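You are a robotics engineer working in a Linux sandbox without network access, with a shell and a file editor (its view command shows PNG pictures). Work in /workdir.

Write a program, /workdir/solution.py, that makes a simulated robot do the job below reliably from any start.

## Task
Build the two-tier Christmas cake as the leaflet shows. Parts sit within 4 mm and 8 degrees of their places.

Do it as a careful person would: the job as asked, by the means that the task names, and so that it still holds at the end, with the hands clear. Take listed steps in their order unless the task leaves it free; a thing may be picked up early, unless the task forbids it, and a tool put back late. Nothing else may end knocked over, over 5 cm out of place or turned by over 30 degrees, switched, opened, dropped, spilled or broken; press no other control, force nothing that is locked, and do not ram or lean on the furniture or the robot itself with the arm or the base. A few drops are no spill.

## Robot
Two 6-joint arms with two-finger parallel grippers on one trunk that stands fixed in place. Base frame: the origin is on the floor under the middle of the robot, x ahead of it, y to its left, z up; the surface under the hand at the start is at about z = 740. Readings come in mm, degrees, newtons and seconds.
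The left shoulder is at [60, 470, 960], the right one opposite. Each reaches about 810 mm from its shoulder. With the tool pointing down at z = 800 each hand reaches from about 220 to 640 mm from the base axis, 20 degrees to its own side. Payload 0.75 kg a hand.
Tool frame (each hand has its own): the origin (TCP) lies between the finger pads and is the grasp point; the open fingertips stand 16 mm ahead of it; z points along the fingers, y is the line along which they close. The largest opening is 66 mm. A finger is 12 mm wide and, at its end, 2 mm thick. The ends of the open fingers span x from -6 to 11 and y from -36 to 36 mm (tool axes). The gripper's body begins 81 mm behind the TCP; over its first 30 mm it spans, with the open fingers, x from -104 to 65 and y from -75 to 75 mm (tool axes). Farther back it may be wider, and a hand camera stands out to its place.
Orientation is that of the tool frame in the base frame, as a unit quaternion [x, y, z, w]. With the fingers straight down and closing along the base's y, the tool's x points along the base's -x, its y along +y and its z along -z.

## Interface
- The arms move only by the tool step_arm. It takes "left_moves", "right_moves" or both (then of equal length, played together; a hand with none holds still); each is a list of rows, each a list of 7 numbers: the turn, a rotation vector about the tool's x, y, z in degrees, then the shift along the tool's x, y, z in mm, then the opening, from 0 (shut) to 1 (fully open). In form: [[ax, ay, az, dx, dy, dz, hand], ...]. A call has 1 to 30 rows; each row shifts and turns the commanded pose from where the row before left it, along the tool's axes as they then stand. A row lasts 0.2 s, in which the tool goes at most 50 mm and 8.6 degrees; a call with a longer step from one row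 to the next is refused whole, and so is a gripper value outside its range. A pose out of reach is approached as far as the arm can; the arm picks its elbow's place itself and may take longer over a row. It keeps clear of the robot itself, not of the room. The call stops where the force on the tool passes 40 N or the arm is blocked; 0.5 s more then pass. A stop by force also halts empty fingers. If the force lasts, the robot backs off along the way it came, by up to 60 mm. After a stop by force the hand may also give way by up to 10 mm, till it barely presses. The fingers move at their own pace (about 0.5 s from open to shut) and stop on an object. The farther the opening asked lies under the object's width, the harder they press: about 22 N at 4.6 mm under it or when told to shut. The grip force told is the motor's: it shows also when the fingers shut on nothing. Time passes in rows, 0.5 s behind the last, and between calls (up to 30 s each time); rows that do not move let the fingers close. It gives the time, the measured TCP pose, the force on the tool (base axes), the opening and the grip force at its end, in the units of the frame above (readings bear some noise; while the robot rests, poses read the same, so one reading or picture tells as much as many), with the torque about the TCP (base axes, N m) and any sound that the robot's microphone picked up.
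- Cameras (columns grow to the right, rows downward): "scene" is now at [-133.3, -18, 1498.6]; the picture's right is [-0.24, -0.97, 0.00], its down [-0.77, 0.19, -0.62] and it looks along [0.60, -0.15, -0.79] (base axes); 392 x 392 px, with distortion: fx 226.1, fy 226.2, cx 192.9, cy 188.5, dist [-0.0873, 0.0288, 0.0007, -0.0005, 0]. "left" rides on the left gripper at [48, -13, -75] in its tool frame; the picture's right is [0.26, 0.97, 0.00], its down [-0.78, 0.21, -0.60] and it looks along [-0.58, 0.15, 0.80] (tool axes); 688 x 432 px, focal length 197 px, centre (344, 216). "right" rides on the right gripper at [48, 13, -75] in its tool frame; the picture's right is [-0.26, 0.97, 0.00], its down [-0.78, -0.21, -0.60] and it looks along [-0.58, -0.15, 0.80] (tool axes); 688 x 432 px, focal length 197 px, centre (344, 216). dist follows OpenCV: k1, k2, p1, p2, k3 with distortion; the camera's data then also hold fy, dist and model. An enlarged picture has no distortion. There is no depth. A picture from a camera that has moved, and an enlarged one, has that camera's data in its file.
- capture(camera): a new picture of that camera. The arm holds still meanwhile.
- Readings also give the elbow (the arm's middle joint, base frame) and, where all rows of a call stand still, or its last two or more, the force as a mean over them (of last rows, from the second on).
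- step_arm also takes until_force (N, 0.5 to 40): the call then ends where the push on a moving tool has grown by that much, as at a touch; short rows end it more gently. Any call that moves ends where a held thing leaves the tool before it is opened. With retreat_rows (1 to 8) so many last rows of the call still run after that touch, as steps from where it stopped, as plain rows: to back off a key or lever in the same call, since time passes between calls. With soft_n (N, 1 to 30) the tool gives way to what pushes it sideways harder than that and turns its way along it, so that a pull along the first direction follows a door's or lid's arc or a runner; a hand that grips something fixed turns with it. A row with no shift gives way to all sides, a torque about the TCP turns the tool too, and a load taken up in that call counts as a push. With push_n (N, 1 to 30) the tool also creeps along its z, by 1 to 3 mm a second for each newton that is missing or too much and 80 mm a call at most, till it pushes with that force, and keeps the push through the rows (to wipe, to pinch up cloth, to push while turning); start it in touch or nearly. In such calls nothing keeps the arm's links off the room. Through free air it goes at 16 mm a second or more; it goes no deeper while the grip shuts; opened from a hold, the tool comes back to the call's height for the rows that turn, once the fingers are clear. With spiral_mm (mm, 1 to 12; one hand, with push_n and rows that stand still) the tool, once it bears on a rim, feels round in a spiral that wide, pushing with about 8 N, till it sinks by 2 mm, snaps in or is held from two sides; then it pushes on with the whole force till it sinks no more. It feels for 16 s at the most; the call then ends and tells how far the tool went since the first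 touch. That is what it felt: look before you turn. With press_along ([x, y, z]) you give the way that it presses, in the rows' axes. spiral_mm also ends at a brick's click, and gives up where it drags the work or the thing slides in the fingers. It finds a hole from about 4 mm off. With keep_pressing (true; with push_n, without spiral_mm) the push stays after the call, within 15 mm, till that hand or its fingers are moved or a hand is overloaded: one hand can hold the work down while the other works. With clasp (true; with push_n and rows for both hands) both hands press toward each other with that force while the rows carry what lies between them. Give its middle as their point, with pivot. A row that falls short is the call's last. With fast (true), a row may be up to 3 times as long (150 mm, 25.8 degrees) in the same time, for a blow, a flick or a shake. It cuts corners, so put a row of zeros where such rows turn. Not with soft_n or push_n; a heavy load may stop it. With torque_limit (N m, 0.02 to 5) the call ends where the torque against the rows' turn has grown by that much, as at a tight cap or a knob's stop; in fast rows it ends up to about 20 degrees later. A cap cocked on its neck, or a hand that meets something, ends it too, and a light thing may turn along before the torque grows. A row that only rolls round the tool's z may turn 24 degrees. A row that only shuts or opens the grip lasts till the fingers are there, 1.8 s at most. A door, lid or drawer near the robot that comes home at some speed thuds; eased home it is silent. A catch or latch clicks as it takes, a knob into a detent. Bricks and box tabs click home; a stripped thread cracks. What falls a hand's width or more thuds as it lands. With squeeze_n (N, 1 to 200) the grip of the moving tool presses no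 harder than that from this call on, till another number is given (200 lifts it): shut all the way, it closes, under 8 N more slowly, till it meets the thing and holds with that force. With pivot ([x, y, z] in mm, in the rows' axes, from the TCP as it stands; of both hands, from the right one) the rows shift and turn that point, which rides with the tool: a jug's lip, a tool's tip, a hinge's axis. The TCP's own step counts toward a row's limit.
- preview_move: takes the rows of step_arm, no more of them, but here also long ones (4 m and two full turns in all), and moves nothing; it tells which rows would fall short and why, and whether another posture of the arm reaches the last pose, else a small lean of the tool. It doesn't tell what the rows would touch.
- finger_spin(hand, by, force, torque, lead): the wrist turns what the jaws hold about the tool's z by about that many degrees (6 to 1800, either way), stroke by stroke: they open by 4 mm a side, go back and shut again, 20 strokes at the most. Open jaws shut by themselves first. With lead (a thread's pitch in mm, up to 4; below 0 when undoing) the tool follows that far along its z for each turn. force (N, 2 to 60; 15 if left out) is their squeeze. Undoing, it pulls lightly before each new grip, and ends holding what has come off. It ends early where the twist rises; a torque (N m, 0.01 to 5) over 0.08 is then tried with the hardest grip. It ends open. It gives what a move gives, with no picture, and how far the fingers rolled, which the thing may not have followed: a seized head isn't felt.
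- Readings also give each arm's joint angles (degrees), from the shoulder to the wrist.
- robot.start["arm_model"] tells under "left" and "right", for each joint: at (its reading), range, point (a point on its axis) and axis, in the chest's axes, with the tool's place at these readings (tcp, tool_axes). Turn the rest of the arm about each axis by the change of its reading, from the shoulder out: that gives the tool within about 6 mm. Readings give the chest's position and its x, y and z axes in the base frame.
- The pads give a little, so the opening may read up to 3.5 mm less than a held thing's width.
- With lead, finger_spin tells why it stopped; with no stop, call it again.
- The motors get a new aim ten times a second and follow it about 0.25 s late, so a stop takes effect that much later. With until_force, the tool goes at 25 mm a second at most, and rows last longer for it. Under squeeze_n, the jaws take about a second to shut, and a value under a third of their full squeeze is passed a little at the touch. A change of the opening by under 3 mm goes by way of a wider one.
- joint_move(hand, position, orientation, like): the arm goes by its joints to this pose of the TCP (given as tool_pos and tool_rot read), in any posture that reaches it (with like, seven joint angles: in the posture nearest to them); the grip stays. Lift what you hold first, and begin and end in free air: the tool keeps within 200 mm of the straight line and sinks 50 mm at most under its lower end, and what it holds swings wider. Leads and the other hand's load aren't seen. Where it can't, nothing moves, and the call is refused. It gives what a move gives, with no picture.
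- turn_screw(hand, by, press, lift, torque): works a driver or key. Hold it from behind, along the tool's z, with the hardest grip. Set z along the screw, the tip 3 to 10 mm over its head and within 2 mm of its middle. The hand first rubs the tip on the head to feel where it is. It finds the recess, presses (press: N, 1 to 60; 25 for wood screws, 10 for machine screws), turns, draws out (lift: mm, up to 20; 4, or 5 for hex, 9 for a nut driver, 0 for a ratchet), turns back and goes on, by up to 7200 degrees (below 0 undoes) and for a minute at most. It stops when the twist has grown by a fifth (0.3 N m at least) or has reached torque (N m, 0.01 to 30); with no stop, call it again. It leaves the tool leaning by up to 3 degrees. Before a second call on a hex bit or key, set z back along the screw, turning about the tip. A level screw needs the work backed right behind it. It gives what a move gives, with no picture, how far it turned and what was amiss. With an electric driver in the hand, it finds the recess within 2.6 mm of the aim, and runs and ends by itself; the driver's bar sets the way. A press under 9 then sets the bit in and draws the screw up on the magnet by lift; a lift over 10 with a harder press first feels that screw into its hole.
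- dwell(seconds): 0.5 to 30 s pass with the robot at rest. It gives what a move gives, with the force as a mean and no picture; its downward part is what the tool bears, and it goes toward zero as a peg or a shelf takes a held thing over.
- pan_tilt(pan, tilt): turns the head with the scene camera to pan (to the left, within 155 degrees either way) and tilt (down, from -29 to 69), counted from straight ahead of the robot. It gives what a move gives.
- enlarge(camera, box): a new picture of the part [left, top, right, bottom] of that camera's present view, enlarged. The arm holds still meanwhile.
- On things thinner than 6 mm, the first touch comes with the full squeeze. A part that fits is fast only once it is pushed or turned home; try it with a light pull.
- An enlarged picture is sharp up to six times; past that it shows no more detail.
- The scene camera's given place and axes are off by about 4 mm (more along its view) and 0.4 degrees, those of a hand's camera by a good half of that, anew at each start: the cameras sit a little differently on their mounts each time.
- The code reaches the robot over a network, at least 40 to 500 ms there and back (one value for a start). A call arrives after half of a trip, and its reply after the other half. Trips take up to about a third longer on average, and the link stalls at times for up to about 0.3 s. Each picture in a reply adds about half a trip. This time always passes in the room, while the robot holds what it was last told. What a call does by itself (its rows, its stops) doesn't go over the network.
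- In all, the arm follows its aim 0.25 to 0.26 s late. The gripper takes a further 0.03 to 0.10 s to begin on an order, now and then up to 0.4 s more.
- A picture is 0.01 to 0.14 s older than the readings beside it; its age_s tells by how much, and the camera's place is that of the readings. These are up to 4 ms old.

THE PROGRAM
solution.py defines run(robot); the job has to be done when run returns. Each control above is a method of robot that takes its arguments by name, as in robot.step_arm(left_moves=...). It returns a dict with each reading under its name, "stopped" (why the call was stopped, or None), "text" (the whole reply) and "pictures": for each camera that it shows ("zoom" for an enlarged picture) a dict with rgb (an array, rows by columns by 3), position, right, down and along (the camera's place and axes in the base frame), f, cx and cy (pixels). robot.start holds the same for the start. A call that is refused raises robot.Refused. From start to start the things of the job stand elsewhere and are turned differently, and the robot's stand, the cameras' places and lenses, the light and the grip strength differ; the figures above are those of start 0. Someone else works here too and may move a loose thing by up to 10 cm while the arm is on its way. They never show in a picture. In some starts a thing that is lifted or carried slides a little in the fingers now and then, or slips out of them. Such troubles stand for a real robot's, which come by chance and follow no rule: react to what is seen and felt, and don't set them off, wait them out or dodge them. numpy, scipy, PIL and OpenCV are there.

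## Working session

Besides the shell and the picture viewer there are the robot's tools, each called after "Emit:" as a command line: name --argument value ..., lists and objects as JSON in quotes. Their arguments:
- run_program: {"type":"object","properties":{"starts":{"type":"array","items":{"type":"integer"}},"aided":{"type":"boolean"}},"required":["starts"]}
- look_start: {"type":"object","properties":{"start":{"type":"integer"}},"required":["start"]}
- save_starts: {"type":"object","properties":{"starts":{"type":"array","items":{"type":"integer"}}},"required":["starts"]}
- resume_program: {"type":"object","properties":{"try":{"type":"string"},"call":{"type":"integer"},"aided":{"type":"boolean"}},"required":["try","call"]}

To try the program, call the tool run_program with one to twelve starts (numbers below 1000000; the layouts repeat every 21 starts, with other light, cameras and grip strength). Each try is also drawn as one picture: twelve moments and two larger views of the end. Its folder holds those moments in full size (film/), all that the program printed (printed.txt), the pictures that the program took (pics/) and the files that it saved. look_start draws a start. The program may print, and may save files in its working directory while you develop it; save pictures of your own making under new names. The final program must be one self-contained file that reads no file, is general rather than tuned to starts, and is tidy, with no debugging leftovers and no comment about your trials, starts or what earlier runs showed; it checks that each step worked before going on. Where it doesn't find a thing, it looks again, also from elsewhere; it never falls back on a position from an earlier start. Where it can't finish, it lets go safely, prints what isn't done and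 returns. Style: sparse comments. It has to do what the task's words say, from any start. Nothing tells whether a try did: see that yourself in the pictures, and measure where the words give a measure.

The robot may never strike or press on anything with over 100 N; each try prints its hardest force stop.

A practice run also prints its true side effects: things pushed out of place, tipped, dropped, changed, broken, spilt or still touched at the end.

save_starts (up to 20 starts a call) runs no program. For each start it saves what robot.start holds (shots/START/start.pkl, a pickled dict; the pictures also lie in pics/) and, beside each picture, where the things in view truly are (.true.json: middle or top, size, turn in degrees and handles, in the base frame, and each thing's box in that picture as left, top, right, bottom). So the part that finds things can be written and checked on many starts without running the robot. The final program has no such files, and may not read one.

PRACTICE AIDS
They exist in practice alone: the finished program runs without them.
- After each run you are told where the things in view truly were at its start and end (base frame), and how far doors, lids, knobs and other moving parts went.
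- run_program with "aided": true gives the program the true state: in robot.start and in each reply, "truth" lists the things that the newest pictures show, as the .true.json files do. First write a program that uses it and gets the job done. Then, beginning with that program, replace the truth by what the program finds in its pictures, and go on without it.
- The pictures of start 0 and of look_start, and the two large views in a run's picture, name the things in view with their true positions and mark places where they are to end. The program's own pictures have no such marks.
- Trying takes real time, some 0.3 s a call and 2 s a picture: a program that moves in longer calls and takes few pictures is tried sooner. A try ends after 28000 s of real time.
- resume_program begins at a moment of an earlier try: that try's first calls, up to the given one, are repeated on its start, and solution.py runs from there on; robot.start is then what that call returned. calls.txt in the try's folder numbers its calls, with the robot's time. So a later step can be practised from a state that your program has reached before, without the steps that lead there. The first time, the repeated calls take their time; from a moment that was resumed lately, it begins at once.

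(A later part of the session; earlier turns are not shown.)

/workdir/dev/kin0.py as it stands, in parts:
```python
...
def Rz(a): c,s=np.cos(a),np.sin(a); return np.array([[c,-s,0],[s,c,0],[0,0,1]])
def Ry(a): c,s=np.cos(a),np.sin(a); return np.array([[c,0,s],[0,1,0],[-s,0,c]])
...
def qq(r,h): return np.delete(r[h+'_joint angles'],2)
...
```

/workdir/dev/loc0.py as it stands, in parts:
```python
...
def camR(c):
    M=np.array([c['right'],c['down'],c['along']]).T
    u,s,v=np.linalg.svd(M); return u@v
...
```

```bash
cd /workdir; cat > dev/ba0.py <<'E'
import sys; sys.path.insert(0,'dev')
from loc0 import *
from scipy.optimize import least_squares
st,LOG=pickle.load(open('runs/006_start0/log.pkl','rb'))
sc=[l[2] for l in LOG if l[0]=='pic' and l[1]=='scene'][0]
res=pickle.load(open('dev/res6.pkl','rb'))
def rv(v): return Rot.from_rotvec(np.radians(v)).as_matrix()
def remap(P,x):
    d=(P-sc['position'])@rv(x[:3]).T; o=sc['position']+x[3:6]
    return o+d*((740-o[2])/d[:,2:])
# stage 1: scene camera from reprojection alone
def pose(P,uv,c,R,t):
    for it in range(4):
        p=(P-t)@R; z=p[:,2:]; e=(p[:,:2]/z*c['f']+[c['cx'],c['cy']]-uv)
        Jp=np.zeros((len(P),2,3)); Jp[:,0,0]=Jp[:,1,1]=c['f']/z[:,0]; Jp[:,:,2]=-c['f']*p[:,:2]/z**2
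        Jw=Jp@R.T; d=P-t
        J=np.concatenate([np.cross(Jw,d[:,None,:]),-Jw],2).reshape(-1,6)
        x=-np.linalg.lstsq(J,e.ravel(),rcond=None)[0]
        R=Rot.from_rotvec(x[:3]).as_matrix()@R; t=t+x[3:]
    return R,t,e,J
def f1(x):
    out=[x[:3]/0.4*.2,x[3:6]/4*.2]
    for h,c,r,R,t,m in res:
        c=dict(c); c['f']*=1+x[6+(h=='left')]/100; c['cx']+=x[8];c['cy']+=x[9]
        out.append(pose(remap(m[:,:3],x),m[:,3:5],c,R,t)[2].ravel())
    return np.concatenate(out)
s=least_squares(f1,np.zeros(10),loss='soft_l1',f_scale=.2,diff_step=None); print(s.x,f1(s.x*0).std(),f1(s.x).std())
xs=s.x
data=[]
for h,c,r,R,t,m in res:
    c2=dict(c); c2['f']*=1+xs[6+(h=='left')]/100; c2['cx']+=xs[8];c2['cy']+=xs[9]
    R,t,e,J=pose(remap(m[:,:3],xs),m[:,3:5],c2,R,t)
    data.append((h,c,r,R,t))
    # mount
    Rt=Rot.from_quat(r[h+'_tool_rot']).as_matrix()
pickle.dump(data,open('dev/data6.pkl','wb'))
for h in ('left','right'):
    print(np.mean([Rot.from_quat(r[h+'_tool_rot']).inv().apply(c['position']-r[h+'_tool_pos']) for hh,c,r,R,t in data if hh==h],0))
    print(Rot.from_matrix([Rot.from_quat(r[h+'_tool_rot']).as_matrix().T@camR(c) for hh,c,r,R,t in data if hh==h]).mean().as_matrix().round(4).tolist())
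E
time python3 dev/ba0.py
```

```text
[ 0.22 -0.21  0.   -0.01 -0.01 -0.01  0.04  0.   -0.48 -0.47] 0.20336335441010586 0.13305986870155181
[ 47.9  -12.63 -75.17]
[[0.2568, -0.7751, -0.5773], [0.9665, 0.2063, 0.1529], [0.0005, -0.5972, 0.8021]]
[ 47.48  13.03 -75.69]
[[-0.2554, -0.7762, -0.5764], [0.9668, -0.2047, -0.1527], [0.0005, -0.5963, 0.8027]]
real	0m4.987s
user	0m5.768s
sys	0m0.148s
```

```bash
cd /workdir; cat > dev/ba1.py <<'E'
import sys; sys.path.insert(0,'dev')
from loc0 import *
from scipy.optimize import least_squares
def rv(v): return Rot.from_rotvec(np.radians(v)).as_matrix()
data=pickle.load(open('dev/data6.pkl','rb'))
st,LOG=pickle.load(open('runs/006_start0/log.pkl','rb'))
def chain(hand,q):
    sg=1 if hand=='right' else -1
    q=np.radians(q); S=np.array([60,-sg*470,960.])
    ax=[np.array([0,0,sg*1.])];pt=[S]
    R=Rz(sg*q[0]); ax.append(R[:,1]);pt.append(S)
    R=R@Ry(q[1]); E=S+R@[60,0,300]; ax.append(R[:,1]);pt.append(E)
    R=R@Ry(q[2]); W=E+R@[0,0,300]; ax.append(sg*R[:,2]);pt.append(W)
    R=R@Rz(sg*q[3]); ax.append(R[:,1]);pt.append(W)
    R=R@Ry(q[4]); ax.append(sg*R[:,2]);pt.append(W)
    R=R@Rz(sg*q[5])
    return np.array(ax),np.array(pt),W+R[:,2]*199.5,R
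for h in ('right','left'):
    A=[];B=[];Q=[]
    for hh,c,r,R,t in data:
        if hh!=h: continue
        q=qq(r,h); ax,pt,P,Rt=chain(h,q)
        C=c['position']
        J=np.vstack([np.cross(ax,C-pt).T*np.pi/180,ax.T])
        e=np.r_[t-C,Rot.from_matrix(R@camR(c).T).as_rotvec(degrees=True)]
        g=np.array([0,0,-1.])
        tq=lambda j,X: ax[j]@np.cross(X-pt[j],g)/300
        G=pt[4]+Rt[:,2]*100
        cols=[J[:,j] for j in range(6)]
        cols+=[np.r_[Rt[:,k],0,0,0] for k in range(3)]+[np.r_[0,0,0,Rt[:,k]] for k in range(3)]
        cols+=[np.eye(6)[k] for k in range(3)]+[np.r_[np.cross(np.eye(3)[k],C-pt[0])*np.pi/180,np.eye(3)[k]] for k in range(2)]
        cols+=[np.r_[C-pt[0],0,0,0]/100]
        cols+=[J[:,1]*(tq(1,pt[2])*.5+tq(1,pt[3])*.5+tq(1,G)),J[:,2]*(tq(2,pt[3])*.5+tq(2,G)),J[:,3]*tq(3,G)*3,J[:,4]*tq(4,G)*3]
        A.append(np.array(cols).T);B.append(e);Q.append((q,J))
    A=np.array(A);B=np.array(B)
    w=np.array([1,1,1,5,5,5])/.4
    pr=np.array([2]*6+[2.5]*3+[.25]*3+[4,4,1,.2,.2,.5]+[1]*4)
    for sel in (18,22):
        M=np.vstack([(A[:,:,:sel]*w[:,None]).reshape(-1,sel),np.diag(1/pr[:sel])]); x=np.linalg.lstsq(M,np.r_[(B*w).ravel(),np.zeros(sel)],rcond=None)[0]
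        E=B-A[:,:,:sel]@x
        print(h,x,'\n  res',E.std(0))
    for e,(q,J) in zip(E,Q): print(q,e,np.linalg.lstsq(np.vstack([J*w[:,None],np.eye(6)*3]),np.r_[e*w,np.zeros(6)],rcond=None)[0])
E
python3 dev/ba1.py
```

```text
right [-0.47 -0.41  0.08  2.3   1.92  0.12  0.73 -1.23  1.94  0.04  0.08  0.01  4.11 -2.   -0.13  0.16  0.38  0.01] 
  res [0.22 0.24 0.2  0.04 0.03 0.02]
right [-0.46 -0.46  0.31  2.29  1.93  0.13  0.73 -1.24  1.85  0.04  0.08  0.02  4.18 -1.98 -0.27  0.17  0.37  0.02  0.02 -0.15 -0.05 -0.  ] 
  res [0.21 0.24 0.2  0.04 0.04 0.02]
[ 15.6   6.7 106.7   9.9  52.4 -47.7] [-0.2  -0.05 -0.19  0.02 -0.04 -0.02] [-0.   -0.03  0.07  0.02 -0.08 -0.  ]
[53.7 23.7 70.4 -7.7 71.  10. ] [-0.17 -0.17 -0.1   0.04 -0.01  0.01] [ 0.   -0.05  0.09  0.01 -0.07 -0.  ]
[  2.9   7.4 103.5   1.8  46.1 -24.3] [-0.21  0.01  0.28 -0.01  0.01  0.04] [ 0.01 -0.05  0.01  0.    0.04 -0.03]
[ 28.3  -0.3 112.    1.7  60.7 -19.6] [-0.19 -0.24 -0.06  0.02  0.01  0.  ] [-0.02 -0.04  0.06  0.03 -0.02 -0.04]
[ 31.3  24.2  68.9   1.3  69.9 -14.5] [ 0.33  0.14  0.14 -0.02 -0.    0.03] [ 0.    0.06 -0.11 -0.01  0.05 -0.03]
[28.7  9.  96.3 -3.2 57.6 10.4] [ 0.03  0.04 -0.21  0.04  0.    0.01] [-0.01  0.02  0.02  0.04 -0.05 -0.02]
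[63.  43.7 40.7 -2.6 82.6  5.7] [ 0.34  0.3   0.05  0.01 -0.02  0.  ] [-0.01  0.07 -0.12 -0.01  0.02 -0.02]
[23.  18.1 82.2  2.4 65.3  8.5] [ 0.07 -0.05 -0.13 -0.    0.01 -0.01] [-0.01  0.02 -0.    0.   -0.01  0.  ]
[ 58.8  23.5  75.5  -1.9  76.6 -69.3] [ 0.08  0.03  0.29 -0.02  0.02 -0.01] [-0.01  0.01 -0.06  0.    0.07 -0.01]
[ 13.7   9.3  93.6  -7.9  61.1 -25.8] [-0.14  0.16  0.26 -0.03  0.    0.02] [ 0.04 -0.03 -0.01 -0.03  0.05  0.01]
[ 11.7  -2.8 113.3   6.3  49.2 -71.8] [ 0.32 -0.11  0.23 -0.03  0.1   0.03] [-0.02  0.06 -0.11 -0.01  0.15 -0.04]
[  63.9    6.5  102.3    4.8   60.6 -102.6] [-0.09 -0.05 -0.18  0.06  0.01 -0.02] [-0.   -0.01  0.05  0.03 -0.07  0.  ]
[  62.5   13.2   92.9   13.6   53.8 -112.7] [-0.17  0.27 -0.11 -0.01  0.   -0.02] [ 0.04  0.04 -0.03 -0.02 -0.01  0.06]
[  32.    16.   100.    42.4   17.7 -122.2] [-0.19  0.05  0.21 -0.01  0.01  0.  ] [ 0.01 -0.04  0.02 -0.04  0.01  0.04]
[  49.4   19.1   78.5    6.1   59.7 -126.7] [ 0.23  0.19 -0.27 -0.    0.05  0.  ] [-0.01  0.07 -0.06  0.04  0.02 -0.02]
[  54.9    5.9  105.2   21.8   34.2 -175.4] [-0.05  0.15 -0.07  0.07  0.05 -0.  ] [ 0.01  0.02 -0.01  0.09 -0.03 -0.03]
[ 54.9  55.1  17.4   9.3 114.2 -98.2] [-0.08 -0.92 -0.19 -0.09 -0.07  0.04] [-0.02 -0.05  0.11 -0.12  0.04 -0.08]
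[  52.    14.5   96.4   17.    41.8 -138.8] [ 0.08  0.01 -0.01  0.05  0.04 -0.02] [-0.02  0.01 -0.01  0.07 -0.01 -0.02]
[  43.4   20.2   84.4    8.2   89.7 -101.4] [ 0.39  0.12  0.34 -0.05 -0.01 -0.02] [-0.01  0.05 -0.13 -0.04  0.09  0.03]
[ 37.2  24.8  88.5 -28.3  61.  -91.2] [ 0.05  0.22  0.13  0.01 -0.02  0.03] [ 0.02  0.   -0.03 -0.    0.   -0.02]
[ 24.4  21.   86.8  -7.7  78.4 -81.2] [ 0.04 -0.14 -0.24  0.03 -0.05  0.02] [-0.02 -0.01  0.05 -0.   -0.1  -0.02]
[ 16.  -17.9 132.6 -29.1  45.  -96.6] [-0.42  0.   -0.23  0.03  0.    0.02] [ 0.01 -0.06  0.09  0.03 -0.03  0.  ]
left [ 0.04 -0.13  0.16 -0.75  1.14 -2.37  2.68 -0.45 -1.35  0.07 -0.27  0.03 -2.72 -0.12  0.66  0.1   0.06  0.12] 
  res [0.3  0.18 0.22 0.04 0.03 0.03]
left [ 0.04 -0.18  0.58 -0.75  1.13 -2.37  2.67 -0.46 -1.47  0.07 -0.27  0.03 -2.69 -0.1   0.5   0.1   0.07  0.11  0.02 -0.29 -0.08  0.08] 
  res [0.3  0.18 0.22 0.04 0.03 0.03]
[40.2 14.7 90.2 -3.2 53.2 -9.9] [-0.07  0.11  0.03 -0.02 -0.02  0.02] [-0.01 -0.03  0.04 -0.   -0.03  0.01]
[ 25.9  17.   85.9   9.9  52.2 -42.9] [-0.2  -0.08 -0.14  0.01 -0.02  0.01] [ 0.02 -0.02  0.05 -0.02 -0.04  0.03]
[ 65.2   0.4 104.9  -4.   64.5  24.3] [ 0.17  0.1  -0.06  0.02  0.03 -0.01] [-0.03  0.01  0.    0.03  0.01 -0.05]
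[ 25.8  -6.6 112.5   0.3  73.4  23.5] [ 0.14 -0.09 -0.04  0.01 -0.01  0.  ] [ 0.01  0.03 -0.02 -0.01 -0.01  0.01]
[ 12.4   7.9 104.6   0.7  42.2   7.1] [ 0.23  0.18  0.2  -0.04 -0.03 -0.02] [-0.04  0.   -0.04  0.06 -0.   -0.08]
[69.9 32.8 60.9 -5.4 73.3 34.5] [-0.04 -0.01  0.2   0.04  0.01  0.  ] [ 0.    0.   -0.04  0.    0.07  0.  ]
[ 32.9  19.4  80.6   8.9  59.  -10.9] [ 0.07  0.24 -0.54 -0.06 -0.02 -0.02] [-0.04 -0.    0.1   0.07 -0.12 -0.09]
[58.7 32.9 56.4 -6.5 67.1 -9.5] [-0.19  0.21  0.02  0.02  0.03 -0.  ] [ 0.   -0.04  0.06  0.01  0.02 -0.  ]
[  10.3    3.5  114.4   45.6   24.7 -142.2] [ 0.18  0.01 -0.37 -0.02 -0.03 -0.03] [-0.    0.05 -0.01  0.09 -0.02 -0.11]
[ 63.9  13.4  90.4  -1.7  53.9 -49.7] [-0.53 -0.27  0.18  0.05 -0.02  0.06] [ 0.08  0.01 -0.04 -0.09  0.06  0.16]
[ 12.    5.  104.3 -12.2  43.6 -14.4] [ 0.14 -0.4   0.38  0.08 -0.02 -0.04] [ 0.07  0.01 -0.08 -0.09  0.07  0.05]
[  34.9   12.   110.8   73.8   17.4 -166.4] [-0.89 -0.03  0.21  0.04 -0.06  0.08] [ 0.11 -0.12  0.14  0.02 -0.18  0.02]
[ 44.6  33.8  65.8 -10.2  49.8 -51. ] [ 0.11  0.21 -0.17 -0.01 -0.01  0.  ] [-0.03 -0.    0.04  0.01 -0.04 -0.02]
[ 26.4  -6.2 112.6   1.4  63.8 -51.8] [ 0.02  0.3  -0.18 -0.06  0.02  0.01] [-0.07 -0.01  0.04  0.07 -0.03 -0.08]
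[  34.5   14.    96.7   17.5   24.6 -174.6] [ 0.26 -0.1   0.03 -0.01 -0.01 -0.  ] [-0.01  0.04 -0.06  0.01  0.01 -0.01]
[   3.     5.3  100.2    4.8   75.3 -142.6] [-0.05  0.03 -0.26 -0.   -0.05 -0.01] [-0.   -0.01  0.06  0.   -0.09 -0.02]
[ 32.8   5.8 105.5 -23.5  44.4 -83.2] [ 0.24 -0.22  0.08 -0.   -0.01  0.04] [ 0.01  0.05 -0.08 -0.01  0.03  0.04]
[ 45.7  -0.9 103.1   2.3  76.6 -92.1] [0.13 0.16 0.01 0.01 0.02 0.03] [-0.04  0.01 -0.01  0.01  0.03 -0.  ]
[  65.9   32.7   52.6    2.8   84.2 -136.5] [ 0.65 -0.    0.21  0.06  0.09  0.03] [-0.07  0.07 -0.16  0.06  0.16 -0.03]
[  65.4    0.8  104.9    2.1   39.2 -122. ] [-0.2  -0.22 -0.07  0.01  0.01 -0.02] [ 0.03  0.02 -0.02 -0.    0.01  0.02]
[  53.7   11.3  100.4   26.2   21.2 -174.8] [ 0.04  0.11  0.28  0.   -0.01 -0.04] [-0.02 -0.03 -0.01  0.01  0.05 -0.04]
[  54.2   23.4   77.     8.8   46.4 -149. ] [-0.25 -0.23  0.09  0.05 -0.   -0.  ] [ 0.04  0.01 -0.03 -0.06  0.05  0.06]
```

```bash
cd /workdir; python3 - <<'E'
import sys; sys.path.insert(0,'dev')
from loc0 import *
np.set_printoptions(precision=4)
for h in ('left','right'):
    P=[];Rs=[];F=[]
    for s in range(21):
        d=pickle.load(open(f'shots/{s}/start.pkl','rb')); c=d['pictures'][h]; Rt=Rot.from_quat(d[h+'_tool_rot'])
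        P.append(Rt.inv().apply(c['position']-d[h+'_tool_pos'])); Rs.append(Rt.inv()*Rot.from_matrix(camR(c))); F.append([c['f'],d['pictures']['scene']['f'],d['pictures']['scene']['cx'],*d['arm_model'][h]['point'][1],*d['chest position'],d[h+'_gripper_width'],'dist' in c])
    Rs=Rot.concatenate(Rs); print(h,np.mean(P,0),np.std(P,0),Rs.mean().as_matrix(),(Rs*Rs.mean().inv()).as_rotvec(degrees=True).std(0)); print(np.min(F,0),np.max(F,0))
E
```

```text
left [ 47.6901 -12.7426 -75.0189] [0.6598 0.5788 0.1674] [[ 0.2563 -0.7759 -0.5765]
 [ 0.9666  0.2054  0.1533]
 [-0.0006 -0.5965  0.8026]] [0.0853 0.0648 0.0495]
[197.4 169.6 192.9  60.  470.    0.   -0.3  -0.2 959.7  65.6   0. ] [197.4 226.1 192.9  60.  470.    0.    0.2   0.2 960.2  66.5   0. ]
right [ 47.5474  12.6744 -75.4535] [0.6385 0.7311 0.1941] [[-0.2563 -0.7761 -0.5762]
 [ 0.9666 -0.2054 -0.1532]
 [ 0.0005 -0.5963  0.8028]] [0.0802 0.0538 0.0508]
[ 197.4  169.6  192.9   60.  -470.     0.    -0.3   -0.2  959.7   65.4    0. ] [ 197.4  226.1  192.9   60.  -470.     0.     0.2    0.2  960.2   66.4    0. ]
```

```bash
cd /workdir; python3 - <<'E'
import sys; sys.path.insert(0,'dev')
from loc0 import *
data=pickle.load(open('dev/data6.pkl','rb'))
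for h in ('left','right'):
    print(np.array([Rot.from_quat(r[h+'_tool_rot']).inv().apply(c['position']-r[h+'_tool_pos']) for hh,c,r,R,t in data if hh==h]).T)
for s in range(21):
    d=pickle.load(open(f'shots/{s}/start.pkl','rb'))
    print(s,*[Rot.from_quat(d[h+'_tool_rot']).inv().apply(d['pictures'][h]['position']-d[h+'_tool_pos']) for h in ('left','right')],d['pictures']['scene']['f'],d['pictures']['scene']['rgb'].shape)
E
```

```text
[[ 47.06  47.99  48.72  47.18  46.58  47.54  47.82  47.66  49.2   47.43  48.    47.9   47.59  49.56  47.86  49.28  47.46  46.99  48.39  47.49  47.88  48.17]
 [-12.06 -11.24 -12.88 -10.81 -11.57 -13.3  -11.05 -11.95 -13.14 -13.37 -11.41 -12.64 -12.81 -13.38 -13.43 -14.08 -12.25 -13.45 -12.58 -14.1  -13.48 -12.97]
 [-74.52 -75.19 -75.58 -75.2  -74.21 -75.09 -75.29 -75.29 -75.35 -74.65 -74.86 -74.92 -75.45 -75.47 -75.13 -75.31 -74.83 -76.53 -75.37 -75.6  -74.9  -75.01]]
[[ 48.89  46.97  48.45  48.29  46.62  49.47  47.16  48.32  46.77  48.62  48.05  45.52  47.1   47.77  46.67  46.92  46.29  46.38  47.39  48.23  47.34  47.4 ]
 [ 12.45  13.67  12.09  14.19  13.13  12.66  14.13  12.35  13.17  12.22  14.61  11.87  11.28  12.79  12.13  11.89  12.92  13.99  13.57  13.19  13.84  14.59]
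 [-76.32 -75.63 -75.43 -75.99 -75.7  -75.86 -75.99 -75.96 -75.59 -75.25 -75.8  -75.6  -74.54 -75.59 -75.99 -75.72 -77.35 -75.2  -75.29 -74.69 -75.78 -75.85]]
0 [ 47.57 -11.7  -74.72] [ 48.63  12.89 -75.21] 226.1 (392, 392, 3)
1 [ 48.58 -12.15 -74.89] [ 47.53  11.84 -75.64] 207.4 (392, 392, 3)
2 [ 48.4  -12.6  -75.22] [ 47.18  11.69 -75.82] 214.6 (392, 392, 3)
3 [ 47.87 -13.64 -75.16] [ 46.63  13.09 -75.43] 199.4 (392, 392, 3)
4 [ 47.97 -13.39 -74.98] [ 46.88  12.74 -75.3 ] 197.2 (392, 392, 3)
5 [ 47.02 -12.94 -75.05] [ 47.83  13.24 -75.26] 178.3 (392, 392, 3)
6 [ 48.4  -12.45 -75.24] [ 47.38  11.39 -75.82] 185.5 (392, 392, 3)
7 [ 46.8  -13.2  -74.89] [ 47.43  13.54 -75.5 ] 214.2 (392, 392, 3)
8 [ 47.02 -13.31 -74.96] [ 46.93  12.94 -75.2 ] 200.3 (392, 392, 3)
9 [ 46.83 -12.29 -75.12] [ 48.33  13.44 -75.29] 217.2 (392, 392, 3)
10 [ 48.47 -13.7  -74.87] [ 46.45  12.19 -75.47] 208.2 (392, 392, 3)
11 [ 48.59 -11.87 -74.82] [ 48.21  11.39 -75.61] 212.5 (392, 392, 3)
12 [ 48.55 -12.4  -74.92] [ 47.63  11.84 -75.39] 199.3 (392, 392, 3)
13 [ 46.83 -12.57 -75.26] [ 48.1   13.44 -75.39] 226.0 (392, 392, 3)
14 [ 46.67 -12.54 -74.96] [ 48.3   13.39 -75.67] 177.7 (392, 392, 3)
15 [ 47.25 -13.6  -75.12] [ 46.86  13.9  -75.7 ] 210.8 (392, 392, 3)
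16 [ 47.27 -12.54 -74.94] [ 48.25  12.9  -75.32] 212.9 (392, 392, 3)
17 [ 47.77 -12.   -74.72] [ 48.4   12.29 -75.41] 169.6 (392, 392, 3)
18 [ 47.88 -13.09 -75.28] [ 46.78  12.69 -75.62] 189.5 (392, 392, 3)
19 [ 48.3  -12.55 -75.15] [ 47.45  12.13 -75.25] 200.9 (392, 392, 3)
20 [ 47.43 -13.07 -75.13] [ 47.32  13.19 -75.22] 202.7 (392, 392, 3)
```

```bash
mkdir -p /workdir/src; cd /workdir; cat > src/a_core.py <<'E'
"""Builds the two-tier Christmas cake. Lengths are in mm, angles in degrees, forces in N."""
import itertools

import cv2
import numpy as np
from scipy.optimize import least_squares
from scipy.spatial.transform import Rotation

COUNTER = 740.0
UP = np.array([0.0, 0.0, 1.0])


class Trouble(Exception):
    """A step did not work."""


def unit(v):
    v = np.asarray(v, float)
    return v / np.linalg.norm(v, axis=-1, keepdims=True)


def turn(v):
    return cv2.Rodrigues(np.radians(np.asarray(v, float)))[0]


def turn_of(R):
    return Rotation.from_matrix(R).as_rotvec(degrees=True)


def about_z(a):
    c, s = np.cos(np.radians(a)), np.sin(np.radians(a))
    return np.array([[c, -s, 0], [s, c, 0], [0, 0, 1]])


def about_y(a):
    c, s = np.cos(np.radians(a)), np.sin(np.radians(a))
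    return np.array([[c, 0, s], [0, 1, 0], [-s, 0, c]])


def heading(v):
    return np.degrees(np.arctan2(v[1], v[0]))


def wrap(a, period=360.0):
    return (a + period / 2) % period - period / 2


def angle_between(a, b):
    return np.degrees(np.arccos(np.clip(unit(a) @ unit(b), -1, 1)))


def tool_axes(azimuth, lean, flipped=False):
    """Fingers closing level, pointing down and by `lean` toward `azimuth`."""
    return about_z(azimuth) @ about_y(180 - lean) @ about_z(180 * flipped)


class Pose:
    def __init__(self, p, R=None):
        self.p = np.array(p, float)
        self.R = np.eye(3) if R is None else np.array(R, float)

    def __mul__(self, other):
        return Pose(self.p + self.R @ other.p, self.R @ other.R)

    def inv(self):
        return Pose(-self.R.T @ self.p, self.R.T)

    def at(self, points):
        return np.asarray(points, float) @ self.R.T + self.p

    def local(self, points):
        return (np.asarray(points, float) - self.p) @ self.R

    def shifted(self, by):
        return Pose(self.p + by, self.R)

    def toward(self, other, t):
        return Pose(self.p + t * (other.p - self.p), turn(t * turn_of(other.R @ self.R.T)) @ self.R)

    @property
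    def axis(self):
        return self.R[:, 2]


class View:
    """A picture with the pinhole camera that took it."""

    def __init__(self, data, camera):
        self.rgb, self.camera = data["rgb"], camera
        self.f, self.c = data["f"], np.array([data["cx"], data["cy"]]) - 0.5
        u, _, v = np.linalg.svd(np.array([data["right"], data["down"], data["along"]]).T)
        self.told = self.pose = Pose(data["position"], u @ v)
        self.q = None

    def project(self, points, pose=None):
        p = (pose or self.pose).local(points)
        return p[..., :2] / np.maximum(p[..., 2:], 1e-3) * self.f + self.c

    def rays(self, pixels, pose=None):
        d = (np.asarray(pixels, float) - self.c) / self.f
        return np.concatenate([d, np.ones_like(d[..., :1])], -1) @ (pose or self.pose).R.T

    def on_level(self, pixels, z, pose=None):
        d, eye = self.rays(pixels, pose), (pose or self.pose).p
        return eye + d * (z - eye[2]) / d[..., 2:]

    def inside(self, pixels, margin=1):
        h, w = self.rgb.shape[:2]
        u, v = pixels[..., 0], pixels[..., 1]
        return (u >= margin) & (u <= w - 1 - margin) & (v >= margin) & (v <= h - 1 - margin)

    def flat(self, corner, shape, z, step=1.0):
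        """The level z seen from above (rows along x, columns along y), and where it is seen."""
        K = np.array([[self.f, 0, self.c[0]], [0, self.f, self.c[1]], [0, 0, 1]])
        o = np.array([corner[0], corner[1], z]) - self.pose.p
        H = K @ self.pose.R.T @ np.array([[0, step, o[0]], [step, 0, o[1]], [0, 0, o[2]]])
        rgb = cv2.warpPerspective(self.rgb, H, shape[::-1], flags=cv2.INTER_CUBIC | cv2.WARP_INVERSE_MAP)
        frame = np.zeros(self.rgb.shape[:2], np.uint8)
        frame[2:-2, 2:-2] = 1
        seen = cv2.warpPerspective(frame, H, shape[::-1], flags=cv2.INTER_NEAREST | cv2.WARP_INVERSE_MAP) > 0
        rows, cols = np.ogrid[:shape[0], :shape[1]]
        return rgb, seen & (H[2, 0] * cols + H[2, 1] * rows + H[2, 2] > 20)


# ---------------------------------------------------------------- arms

UPPER_ARM, ELBOW_OFFSET, FOREARM, HAND = 300.0, 60.0, 300.0, 199.5
OPENING = 66.0
JOINT_LOW = np.array([-170, -100, 22, -150, 10, -171.0])
JOINT_HIGH = np.array([170, 66, 165, 150, 121, 171.0])
# Joint offsets, base shift, base tilt, camera shift, camera turn: how far each may be off.
ARM_DOUBT = np.array([1, 1, 1, 3, 3, 3, 3, 3, 2, 0.3, 0.3, 2.5, 2.5, 2.5, 0.25, 0.25, 0.25])


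class Arm:
    def __init__(self, name, start):
        self.name, self.side = name, 1 if name == "right" else -1
        self.shoulder = np.array(start["arm_model"][name]["point"][1]) + np.round(start["chest position"])
        across = unit([-0.2563 * self.side, 0.9666, 0])
        along = unit([-0.5763, -0.1528 * self.side, 0.8028])
        self.mount = Pose([47.7, 12.7 * self.side, -75.2], np.array([across, np.cross(along, across), along]).T)
        self.set_errors(np.zeros(len(ARM_DOUBT)))
        self.read(start)
        self.command = self.forward(self.q)
        self.in_step = False
        self.grip = 1.0
        self.load = None

    def set_errors(self, e):
        self.errors = e
        tilt = turn([e[9], e[10], 0])
        self.base = Pose(self.shoulder + e[6:9] - tilt @ self.shoulder, tilt)
        self.eye = Pose(self.mount.p + e[11:14], turn(e[14:17]) @ self.mount.R)

    def read(self, reply):
        told = Pose(reply[self.name + "_tool_pos"], Rotation.from_quat(reply[self.name + "_tool_rot"]).as_matrix())
        joints = np.delete(reply[self.name + "_joint angles"], 2)
        q = self.inverse(told)
        self.q = (q + joints) / 2 if q is not None and np.abs(q - joints).max() < 0.4 else joints
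        self.width = reply[self.name + "_gripper_width"]
        self.force = np.array(reply[self.name + "_force"])

    def links(self, q):
        R = about_z(self.side * q[0]) @ about_y(q[1])
        elbow = self.shoulder + R @ [ELBOW_OFFSET, 0, UPPER_ARM]
        R = R @ about_y(q[2])
        wrist = elbow + R[:, 2] * FOREARM
        R = R @ about_z(self.side * q[3]) @ about_y(q[4]) @ about_z(self.side * q[5])
        return elbow, wrist, Pose(wrist + R[:, 2] * HAND, R)

    def forward(self, q):
        return self.links(q)[2]

    def inverse(self, pose):
        w = pose.p - pose.axis * HAND - self.shoulder
        upper = np.hypot(UPPER_ARM, ELBOW_OFFSET)
        crank = np.arctan2(ELBOW_OFFSET, UPPER_ARM)
        bend = (w @ w - upper ** 2 - FOREARM ** 2) / (2 * upper * FOREARM)
        if abs(bend) > 1:
            return None
        bend = np.arccos(bend)
        lift = np.arctan2(np.hypot(w[0], w[1]), w[2]) - np.arctan2(FOREARM * np.sin(bend), upper + FOREARM * np.cos(bend))
        M = (about_z(heading(w)) @ about_y(np.degrees(lift + bend))).T @ pose.R
        return np.degrees([self.side * np.arctan2(w[1], w[0]), lift - crank, bend + crank,
                           self.side * np.arctan2(M[1, 2], M[0, 2]), np.arccos(np.clip(M[2, 2], -1, 1)),
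                           self.side * np.arctan2(M[2, 1], -M[2, 0])])

    def true_pose(self, q):
        return self.base * self.forward(q + self.errors[:6])

    def joints_for(self, pose):
        """The joint readings at which the tool truly has this pose, or None if out of reach."""
        q = self.inverse(self.base.inv() * pose)
        if q is None:
            return None
        q = q - self.errors[:6]
        return q if np.all(q > JOINT_LOW) and np.all(q < JOINT_HIGH) else None

    @property
    def pose(self):
        return self.true_pose(self.q)

    def rows_through(self, joints, grips):
        rows = []
        for q, grip in zip(joints, grips):
            pose = self.forward(q)
            step = self.command.inv() * pose
            rows.append([*map(float, turn_of(step.R)), *map(float, step.p), float(grip)])
            self.command = pose
        return rows
E
cat > src/b_calib.py <<'E'


# ---------------------------------------------------------------- calibration on the counter's grain

MAP_CORNER, MAP_SHAPE = np.array([200.0, -800.0]), (620, 1400)


def grain(rgb, seen):
    """The fine pattern of the dark grey counter, and where that counter shows."""
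    soft = cv2.blur(rgb, (5, 5)).astype(np.float32)
    high, low = soft.max(2), soft.min(2)
    level = np.median(high[seen]) if seen.any() else 0
    stone = (seen & (high - low < 0.4 * high + 6) & (high < max(2.2 * level, 130))).astype(np.float32)
    log = np.log(cv2.cvtColor(rgb, cv2.COLOR_RGB2GRAY).astype(np.float32) + 12)
    mean = cv2.GaussianBlur(log * stone, (0, 0), 4) / (cv2.GaussianBlur(stone, (0, 0), 4) + 1e-3)
    return np.clip((cv2.GaussianBlur(log, (0, 0), 0.9) - mean) * stone, -0.4, 0.4), stone


def mosaic(views, z=COUNTER, corner=MAP_CORNER, shape=MAP_SHAPE, step=1.0):
    rgb, seen = np.zeros((*shape, 3), np.uint8), np.zeros(shape, bool)
    for view in views:
        part, where = view.flat(corner, shape, z, step)
        rgb[where] = part[where]
        seen |= where
    return rgb, seen


def match_grain(chart, view, reach, half=14, spacing=20):
    """Pairs of a place on the charted counter and the pixel of the view that shows it."""
    fine, stone = grain(*view.flat(MAP_CORNER, MAP_SHAPE, COUNTER))
    size = (2 * half + 1,) * 2
    usable = (cv2.blur(stone, size) > 0.97) & (cv2.blur((np.abs(fine) > 0.015).astype(np.float32), size) > 0.5)
    m, here, there = half + reach, [], []
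    for r, c in itertools.product(range(m, MAP_SHAPE[0] - m, spacing), range(m, MAP_SHAPE[1] - m, spacing)):
        if not usable[r, c]:
            continue
        s = cv2.matchTemplate(chart[r - m:r + m + 1, c - m:c + m + 1],
                              fine[r - half:r + half + 1, c - half:c + half + 1], cv2.TM_CCORR_NORMED)
        _, best, _, (j, i) = cv2.minMaxLoc(s)
        if best > 0.42 and min(i, j) > 0 and max(i, j) < 2 * reach:
            di = (s[i + 1, j] - s[i - 1, j]) / (4 * best - 2 * s[i + 1, j] - 2 * s[i - 1, j] + 1e-9)
            dj = (s[i, j + 1] - s[i, j - 1]) / (4 * best - 2 * s[i, j + 1] - 2 * s[i, j - 1] + 1e-9)
            here.append([r, c])
            there.append([r + i + di - reach, c + j + dj - reach])
    if len(here) < 15:
        return None
    here, there = np.array(here, float), np.array(there)
    _, agree = cv2.findHomography(here, there, cv2.RANSAC, 2.5 if reach > 10 else 1.2)
    if agree is None or agree.sum() < 15:
        return None
    here, there = (np.insert(p[agree.ravel() > 0] + MAP_CORNER, 2, COUNTER, axis=1) for p in (here, there))
    return there, view.project(here)


def locate(chart, view):
    """Corrects the view's pose by the counter's grain; gives the pairs that it rests on."""
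    for reach in (42, 8, 3):
        pairs = match_grain(chart, view, reach)
        if pairs is None:
            return None

        def moved(x):
            return Pose(view.pose.p + x[3:], turn(x[:3]) @ view.pose.R)

        fit = least_squares(lambda x: (view.project(pairs[0], moved(x)) - pairs[1]).ravel(), np.zeros(6),
                            loss="soft_l1", f_scale=0.4, x_scale=[0.3] * 3 + [1] * 3)
        view.pose = moved(fit.x)
    keep = np.linspace(0, len(pairs[0]) - 1, min(len(pairs[0]), 70)).astype(int)
    return pairs[0][keep], pairs[1][keep]


def fit_errors(arms, head, sightings):
    """Fits both arms' errors and the head camera's; gives the head's correction and the misfit in pixels."""
    n = len(ARM_DOUBT)
    doubt = np.concatenate([ARM_DOUBT, ARM_DOUBT, [0.4, 0.4, 0.3, 3, 3, 5]])

    def head_correction(x):
        R = turn(x[2 * n:2 * n + 3])
        return Pose(head + x[2 * n + 3:] - R @ head, R)

    def misfit(x):
        x = x * doubt
        for i, arm in enumerate(arms):
            arm.set_errors(x[i * n:i * n + n])
        fix, out = head_correction(x), []
        eye = fix.at(head)
        for arm, view, places, pixels in sightings:
            rays = fix.at(places) - eye
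            places = eye + rays * (COUNTER - eye[2]) / rays[:, 2:]
            out.append((view.project(places, arm.true_pose(view.q) * arm.eye) - pixels).ravel())
        return np.concatenate(out)

    x = least_squares(lambda x: np.concatenate([misfit(x), 0.7 * x]), np.zeros(len(doubt)), loss="soft_l1").x
    return head_correction(x * doubt), np.sqrt(np.mean(misfit(x) ** 2))
E
cat > src/c_rig.py <<'E'


# ---------------------------------------------------------------- moving and looking

class Rig:
    def __init__(self, robot):
        self.robot = robot
        self.left, self.right = self.arms = Arm("left", robot.start), Arm("right", robot.start)
        self.head_fix = Pose([0, 0, 0])
        self.head = None

    def other(self, arm):
        return self.left if arm is self.right else self.right

    def note(self, reply):
        for arm in self.arms:
            arm.read(reply)
        return reply

    def play(self, paths, grips=None, **options):
        """Sends each arm's command through its joint path, one row a point."""
        count = max(len(path) for path in paths.values())
        for first in range(0, count, 30):
            moves = {}
            for arm, path in paths.items():
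                index = np.minimum(np.arange(first, min(first + 30, count)), len(path) - 1)
                opening = [arm.grip] * len(index) if grips is None else np.asarray(grips[arm])[index]
                moves[arm.name + "_moves"] = arm.rows_through(np.asarray(path)[index], opening)
                arm.grip = opening[-1]
            reply = self.note(self.robot.step_arm(**moves, **options))
            short = [key for key in reply if "out of reach" in key]
            if reply["stopped"] or short:
                for arm in paths:
                    arm.command, arm.in_step = arm.forward(arm.q), False
                return reply["stopped"] or short[0]
        return None

    def jump(self, arm, q):
        pose = arm.forward(q)
        self.note(self.robot.joint_move(hand=arm.name, position=pose.p.tolist(),
                                        orientation=Rotation.from_matrix(pose.R).as_quat().tolist(),
                                        like=np.insert(q, 2, 0).tolist()))
        arm.command, arm.in_step = pose, True

    def spaced(self, arm, a, b, speed=40.0):
        """Joint points from a to b, close enough for one row each."""
        probe = [arm.forward(a + (b - a) * t) for t in np.linspace(0, 1, 9)]
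        far = max(max(np.linalg.norm(p.p - o.p) / speed, np.linalg.norm(turn_of(p.R @ o.R.T)) / 7.0)
                  for p, o in zip(probe, probe[1:]))
        count = int(8 * far) + 1
        return [a + (b - a) * t for t in np.arange(1, count + 1) / count]

    def hand_view(self, arm, box=None):
        if box is None:
            view = View(self.robot.capture(camera=arm.name)["pictures"][arm.name], arm.name)
        else:
            view = View(self.robot.enlarge(camera=arm.name, box=box)["pictures"]["zoom"], arm.name)
        q = arm.inverse(view.told * arm.mount.inv())
        if q is not None and np.abs(q - arm.q).max() < 3:
            arm.q = q
        view.q = arm.q
        view.pose = arm.pose * arm.eye
        return view

    def head_view(self, centre, span):
        """An enlarged head picture of about `span` mm round a place."""
        head = self.head
        size = head.rgb.shape[0]
        half = int(np.clip(span / 2 * head.f / head.pose.local(centre)[2], size / 12 + 0.5, size / 2 - 1))
        u, v = np.clip(head.project(centre), half, size - half).astype(int).tolist()
        view = View(self.robot.enlarge(camera="scene", box=[u - half, v - half, u + half, v + half])["pictures"]["zoom"], "scene")
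        view.pose = self.head_fix * view.told
        return view

    def parked(self, arm):
        return arm.inverse(Pose([270, -610 * arm.side, 1040], tool_axes(0, 0)))

    def calibrate(self):
        for arm in self.arms:
            self.jump(arm, self.parked(arm))
        self.note(self.robot.pan_tilt(pan=-7, tilt=50))
        self.head = View(self.robot.capture(camera="scene")["pictures"]["scene"], "scene")
        self.survey = [self.head_view([x, y, COUNTER], 400) for x in (610, 370) for y in (330, -540, 40, -250)]
        chart = grain(*mosaic(self.survey))[0]
        sightings = []
        stations = [(350, 430, 950, 0, 0, 0), (500, 330, 960, 10, 35, 20), (480, 270, 950, 50, 45, -70),
                    (330, 180, 930, 60, 10, -60), (330, 200, 960, 40, 40, -150), (480, 420, 960, -25, 40, -120),
                    (420, 200, 980, 10, 20, 80), (380, 330, 940, 90, 35, 60)]
        for x, y, z, azimuth, lean, roll in stations:
            paths = {}
            for arm in self.arms:
                R = tool_axes(azimuth * arm.side, lean) @ about_z(roll * arm.side)
                q = arm.inverse(Pose([x, -y * arm.side, z], R))
                paths[arm] = self.spaced(arm, arm.inverse(arm.command), q) + [q] * 2
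            self.play(paths)
            for arm in self.arms:
                view = self.hand_view(arm)
                pairs = locate(chart, view)
                if pairs is not None:
                    sightings.append((arm, view, *pairs))
        self.head_fix, misfit = fit_errors(self.arms, self.head.told.p, sightings)
        for view in self.survey + [self.head]:
            view.pose = self.head_fix * view.told
        print("calibration", len(sightings), misfit, [a.errors.round(2) for a in self.arms])
        self.chart = grain(*mosaic(self.survey))[0]
        self.sightings = sightings
E
cat > dev/devtools.py <<'E'


import pickle, time
np.set_printoptions(precision=2, suppress=True, linewidth=170)
def dump(name, obj):
    def plain(o):
        if isinstance(o, (Pose, View, Arm)) or type(o).__name__ in ('Part','Grasp'):
            return {'__cls__': type(o).__name__, **{k: plain(v) for k, v in o.__dict__.items() if k != 'robot'}}
        if isinstance(o, dict): return {k: plain(v) for k, v in o.items()}
        if isinstance(o, (list, tuple)): return [plain(v) for v in o]
        return o
    pickle.dump(plain(obj), open(name, 'wb'))
def load(name):
    def rich(o):
        if isinstance(o, dict) and '__cls__' in o:
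            x = object.__new__(globals()[o['__cls__']]); x.__dict__.update({k: rich(v) for k, v in o.items() if k != '__cls__'}); return x
        if isinstance(o, dict): return {k: rich(v) for k, v in o.items()}
        if isinstance(o, list): return [rich(v) for v in o]
        return o
    return rich(pickle.load(open(name, 'rb')))
E
cat > dev/t1.py <<'E'
def run(robot):
    rig=Rig(robot); t0=time.time()
    rig.calibrate(); print('time',time.time()-t0)
    dump('cal.pkl',dict(survey=rig.survey,arms=rig.arms,head=rig.head,fix=rig.head_fix,sight=[(a.name,v,p,u) for a,v,p,u in rig.sightings]))
    L,R=rig.arms
    def go(arm,pose,hold=0,speed=40):
        q=arm.joints_for(pose); assert q is not None
        return rig.play({arm:rig.spaced(arm,arm.inverse(arm.command),q,speed)+[q]*hold})
    rng=np.random.default_rng(1); log=[]
    for k in range(8):
        lean=rng.uniform(0,55); az=rng.uniform(20,50); d=rng.uniform(330,560)+200*np.sin(np.radians(lean))
        base={a:Pose([min(60+d*np.cos(np.radians(az)),540),-a.side*max(470-d*np.sin(np.radians(az)),130),rng.uniform(950,990)],tool_axes(a.side*(az+rng.uniform(-20,20)),lean)) for a in rig.arms}
        qs={a:a.joints_for(base[a]) for a in rig.arms}
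        if any(q is None for q in qs.values()): continue
        rig.play({a:rig.spaced(a,a.inverse(a.command),qs[a]) for a in rig.arms})
        for sgn in (1,-1,1,-1):
            s=sgn*np.array([1,1,-1,1,1,1]) if k%2 else sgn*np.array([1,1,-1,-1,-1,1])
            tgt={a:qs[a]+s*np.array([.8,2,2,2,2,2]) for a in rig.arms}
            rig.play({a:[a.inverse(a.command)+(tgt[a]-a.inverse(a.command))*t for t in np.linspace(.2,1,5)]+[tgt[a]] for a in rig.arms})
            for a in rig.arms: log.append((a.name,s,tgt[a],a.q.copy()))
        for a in rig.arms:
            if k%3==0:
                v=rig.hand_view(a); p=v.pose
                if locate(rig.chart,v) is not None: print('check',a.name,v.pose.p-p.p,turn_of(v.pose.R@p.R.T))
    dump('fric.pkl',log)
E
cat > build.sh <<'E'
#!/bin/bash
# build.sh [dev script]: with a script, a development build
cd /workdir
if [ -n "$1" ]; then cat src/[a-y]_*.py dev/devtools.py $1 > solution.py; else cat src/[a-z]_*.py > solution.py; fi
cat src/[a-y]_*.py dev/devtools.py > dev/lib.py
python3 -m py_compile solution.py
E
chmod +x build.sh; ./build.sh dev/t1.py
```

```text
(no output)
```

Emit:
run_program --starts '[0,17,10]'

```text
start 0: the program ran to its end; ended at 168 s after 82 calls; force stops 0; side effects: none; picture: runs/007_start0/film.png
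truly, at the start (base frame, mm): large iced cake middle [486.0, -165.0, 778.0], turned -93.0 degrees; cake dowel middle [550.0, 158.0, 807.0], turned -90.0 degrees; cake pillar middle [633.0, 94.0, 765.0], turned -99.0 degrees; sugar fir middle [269.0, 214.0, 762.0], turned 161.0 degrees; cake candle middle [338.0, 158.0, 776.0], turned -90.0 degrees; cake dowel middle [550.0, 106.0, 807.0], turned -90.0 degrees; cake pillar middle [359.0, 238.0, 752.0], turned -10.0 degrees; sugar fir middle [511.0, 239.0, 748.0], turned 45.0 degrees; cake candle middle [338.0, 106.0, 776.0], turned -90.0 degrees; cake dowel middle [550.0, 54.0, 807.0], turned -90.0 degrees; cake pillar middle [620.0, 178.0, 765.0], turned 33.0 degrees; sugar fir middle [598.0, 224.0, 762.0], turned -168.0 degrees; cake candle middle [340.0, 56.0, 776.0], turned -90.0 degrees; cake dowel middle [550.0, 2.0, 807.0], turned -90.0 degrees; cake pillar middle [491.0, 95.0, 783.0], turned -172.0 degrees; sugar fir middle [557.0, 215.0, 762.0], turned -169.0 degrees
truly, at the end (base frame, mm): large iced cake middle [486.0, -165.0, 778.0], turned -93.0 degrees; cake dowel middle [550.0, 158.0, 807.0], turned -90.0 degrees; cake pillar middle [633.0, 94.0, 765.0], turned -99.0 degrees; sugar fir middle [269.0, 214.0, 762.0], turned 161.0 degrees; cake candle middle [338.0, 158.0, 776.0], turned -90.0 degrees; cake dowel middle [550.0, 106.0, 807.0], turned -90.0 degrees; cake pillar middle [359.0, 238.0, 752.0], turned -10.0 degrees; sugar fir middle [511.0, 239.0, 748.0], turned 45.0 degrees; cake candle middle [338.0, 106.0, 776.0], turned -90.0 degrees; cake dowel middle [550.0, 54.0, 807.0], turned -90.0 degrees; cake pillar middle [620.0, 178.0, 765.0], turned 33.0 degrees; sugar fir middle [598.0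, 224.0, 762.0], turned -168.0 degrees; cake candle middle [340.0, 56.0, 776.0], turned -90.0 degrees; cake dowel middle [550.0, 2.0, 807.0], turned -90.0 degrees; cake pillar middle [491.0, 95.0, 783.0], turned -172.0 degrees; sugar fir middle [557.0, 215.0, 762.0], turned -169.0 degrees
calibration 16 0.17587616695001976 [array([ 0.28, -0.16,  0.16, -0.77,  1.16, -2.33, -1.66,  0.07,  0.1 ,  0.13,  0.06,  2.62, -0.72, -1.46,  0.07, -0.26,  0.02]), array([-0.58, -0.39,  0.2 ,  2.2 ,  1.76,  0.25,  1.42, -0.8 , -0.38,  0.25,  0.4 ,  0.71, -1.27,  1.92,  0.06,  0.1 ,  0.01])]
time 84.98860669136047
check left [-0.06 -0.06 -0.07] [ 0.01 -0.    0.02]
check right [ 0.4  -0.36 -0.45] [0.08 0.02 0.01]
check left [-0.06 -0.05 -0.15] [ 0.01  0.06 -0.  ]
check right [ 0.06 -0.68 -0.56] [ 0.01  0.03 -0.01]
check left [ 0.    0.22 -0.43] [ 0.   -0.05 -0.04]
check right [ 0.08 -0.44 -0.3 ] [-0.   -0.01 -0.02]

start 17: the program ran to its end; ended at 151 s after 82 calls; force stops 0; side effects: none; picture: runs/007_start17/film.png
truly, at the start (base frame, mm): large iced cake middle [501.0, -162.0, 778.0], turned -95.0 degrees; cake dowel middle [550.0, 158.0, 807.0], turned -90.0 degrees; cake pillar middle [516.0, 232.0, 752.0], turned 166.0 degrees; sugar fir middle [366.0, 225.0, 762.0], turned 51.0 degrees; cake candle middle [338.0, 158.0, 776.0], turned -90.0 degrees; cake dowel middle [550.0, 106.0, 807.0], turned -90.0 degrees; cake pillar middle [615.0, 132.0, 765.0], turned -45.0 degrees; sugar fir middle [281.0, 105.0, 762.0], turned -9.0 degrees; cake candle middle [338.0, 107.0, 776.0], turned -90.0 degrees; cake dowel middle [550.0, 54.0, 807.0], turned -90.0 degrees; cake pillar middle [282.0, 25.0, 765.0], turned 140.0 degrees; sugar fir middle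 [584.0, 10.0, 780.0], turned 49.0 degrees; cake candle middle [340.0, 56.0, 776.0], turned -90.0 degrees; cake dowel middle [550.0, 2.0, 807.0], turned -90.0 degrees; cake pillar middle [483.0, 152.0, 783.0], turned 128.0 degrees; sugar fir middle [397.0, 100.0, 780.0], turned 89.0 degrees
truly, at the end (base frame, mm): large iced cake middle [501.0, -162.0, 778.0], turned -95.0 degrees; cake dowel middle [550.0, 158.0, 807.0], turned -90.0 degrees; cake pillar middle [516.0, 232.0, 752.0], turned 166.0 degrees; sugar fir middle [366.0, 225.0, 762.0], turned 51.0 degrees; cake dowel middle [550.0, 106.0, 807.0], turned -90.0 degrees; cake pillar middle [615.0, 132.0, 765.0], turned -45.0 degrees; sugar fir middle [281.0, 105.0, 762.0], turned -9.0 degrees; cake dowel middle [550.0, 54.0, 807.0], turned -90.0 degrees; cake pillar middle [282.0, 25.0, 765.0], turned 140.0 degrees; sugar fir middle [584.0, 10.0, 780.0], turned 49.0 degrees; cake dowel middle [550.0, 2.0, 807.0], turned -90.0 degrees; cake pillar middle [483.0, 152.0, 783.0], turned 128.0 degrees; sugar fir middle [397.0, 100.0, 780.0], turned 89.0 degrees; tier plate middle [475.0, -435.0, 770.0], turned 37.0 degrees; small iced cake middle [318.0, -110.0, 765.0], turned 10.0 degrees; pillar board middle [445.0, 80.0, 749.0], turned -90.0 degrees
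calibration 16 0.13798397627135753 [array([-0.41,  0.11,  0.44,  1.36, -1.23, -3.16, -3.73, -0.44,  0.9 , -0.12, -0.26,  1.45, -0.17, -2.08,  0.22, -0.12,  0.02]), array([-0.2 , -0.4 ,  0.16,  0.38,  0.25, -0.  ,  0.02, -1.47, -0.08, -0.02,  0.33, -1.67, -2.03,  4.01,  0.1 ,  0.21,  0.01])]
time 79.45188570022583
check left [0.05 0.07 0.1 ] [-0.04  0.05  0.01]
check right [ 0.61 -0.02  0.32] [0.03 0.1  0.01]
check left [0.52 0.11 0.26] [-0.06  0.04 -0.01]
check right [-0.11 -0.23  0.07] [ 0.08 -0.06 -0.03]
check left [-0.03  0.57 -0.24] [-0.05 -0.02 -0.03]
check right [-0.18 -0.21  0.04] [ 0.05 -0.06  0.01]

start 10: the program ran to its end; ended at 140 s after 82 calls; force stops 0; side effects: none; picture: runs/007_start10/film.png
truly, at the start (base frame, mm): large iced cake middle [565.0, -67.0, 778.0], turned -88.0 degrees; cake dowel middle [600.0, 258.0, 807.0], turned -90.0 degrees; cake pillar middle [535.0, 144.0, 783.0], turned -174.0 degrees; sugar fir middle [311.0, 280.0, 762.0], turned 65.0 degrees; cake candle middle [388.0, 258.0, 776.0], turned -90.0 degrees; cake dowel middle [600.0, 206.0, 807.0], turned -90.0 degrees; cake pillar middle [630.0, 337.0, 765.0], turned 46.0 degrees; sugar fir middle [428.0, 173.0, 780.0], turned -123.0 degrees; cake candle middle [388.0, 206.0, 776.0], turned -90.0 degrees; cake dowel middle [600.0, 154.0, 807.0], turned -90.0 degrees; cake pillar middle [344.0, 30.0, 765.0], turned 116.0 degrees; sugar fir middle [540.0, 325.0, 762.0], turned 174.0 degrees; cake candle middle [390.0, 156.0, 776.0], turned -90.0 degrees; cake dowel middle [600.0, 102.0, 807.0], turned -90.0 degrees; cake pillar middle [678.0, 141.0, 765.0], turned -77.0 degrees; sugar fir middle [317.0, 221.0, 762.0], turned -11.0 degrees
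truly, at the end (base frame, mm): large iced cake middle [565.0, -67.0, 778.0], turned -88.0 degrees; cake dowel middle [600.0, 258.0, 807.0], turned -90.0 degrees; cake pillar middle [535.0, 144.0, 783.0], turned -174.0 degrees; sugar fir middle [311.0, 280.0, 762.0], turned 65.0 degrees; cake candle middle [388.0, 258.0, 776.0], turned -90.0 degrees; cake dowel middle [600.0, 206.0, 807.0], turned -90.0 degrees; cake pillar middle [630.0, 337.0, 765.0], turned 46.0 degrees; sugar fir middle [428.0, 173.0, 780.0], turned -123.0 degrees; cake candle middle [388.0, 206.0, 776.0], turned -90.0 degrees; cake dowel middle [600.0, 154.0, 807.0], turned -90.0 degrees; cake pillar middle [344.0, 30.0, 765.0], turned 116.0 degrees; sugar fir middle [540.0, 325.0, 762.0], turned 174.0 degrees; cake candle middle [390.0, 156.0, 776.0], turned -90.0 degrees; cake dowel middle [600.0, 102.0, 807.0], turned -90.0 degrees; cake pillar middle [678.0, 141.0, 765.0], turned -77.0 degrees; sugar fir middle [317.0, 221.0, 762.0], turned -11.0 degrees
calibration 15 0.15604237347224448 [array([-0.99, -0.18, -0.23,  4.25, -1.02,  0.59, -0.59,  1.96, -0.93, -0.17,  0.2 ,  4.02,  1.3 , -1.31, -0.22,  0.13, -0.02]), array([-0.23, -0.23,  0.46,  0.24,  2.2 ,  0.8 ,  6.82, -3.14,  0.  , -0.  ,  0.05, -1.18, -0.93,  3.96, -0.09, -0.01,  0.01])]
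time 74.76767253875732
check left [0.1  0.38 0.32] [-0.02  0.04  0.01]
check right [ 0.    0.07 -0.4 ] [0.08 0.01 0.01]
check left [-0.08  0.54  0.15] [-0.04  0.04  0.09]
check right [-0.12 -0.31 -0.21] [ 0.04  0.   -0.04]
check left [0.11 0.45 0.19] [0.   0.02 0.01]
check right [ 0.1   0.21 -0.46] [ 0.01  0.03 -0.04]
```

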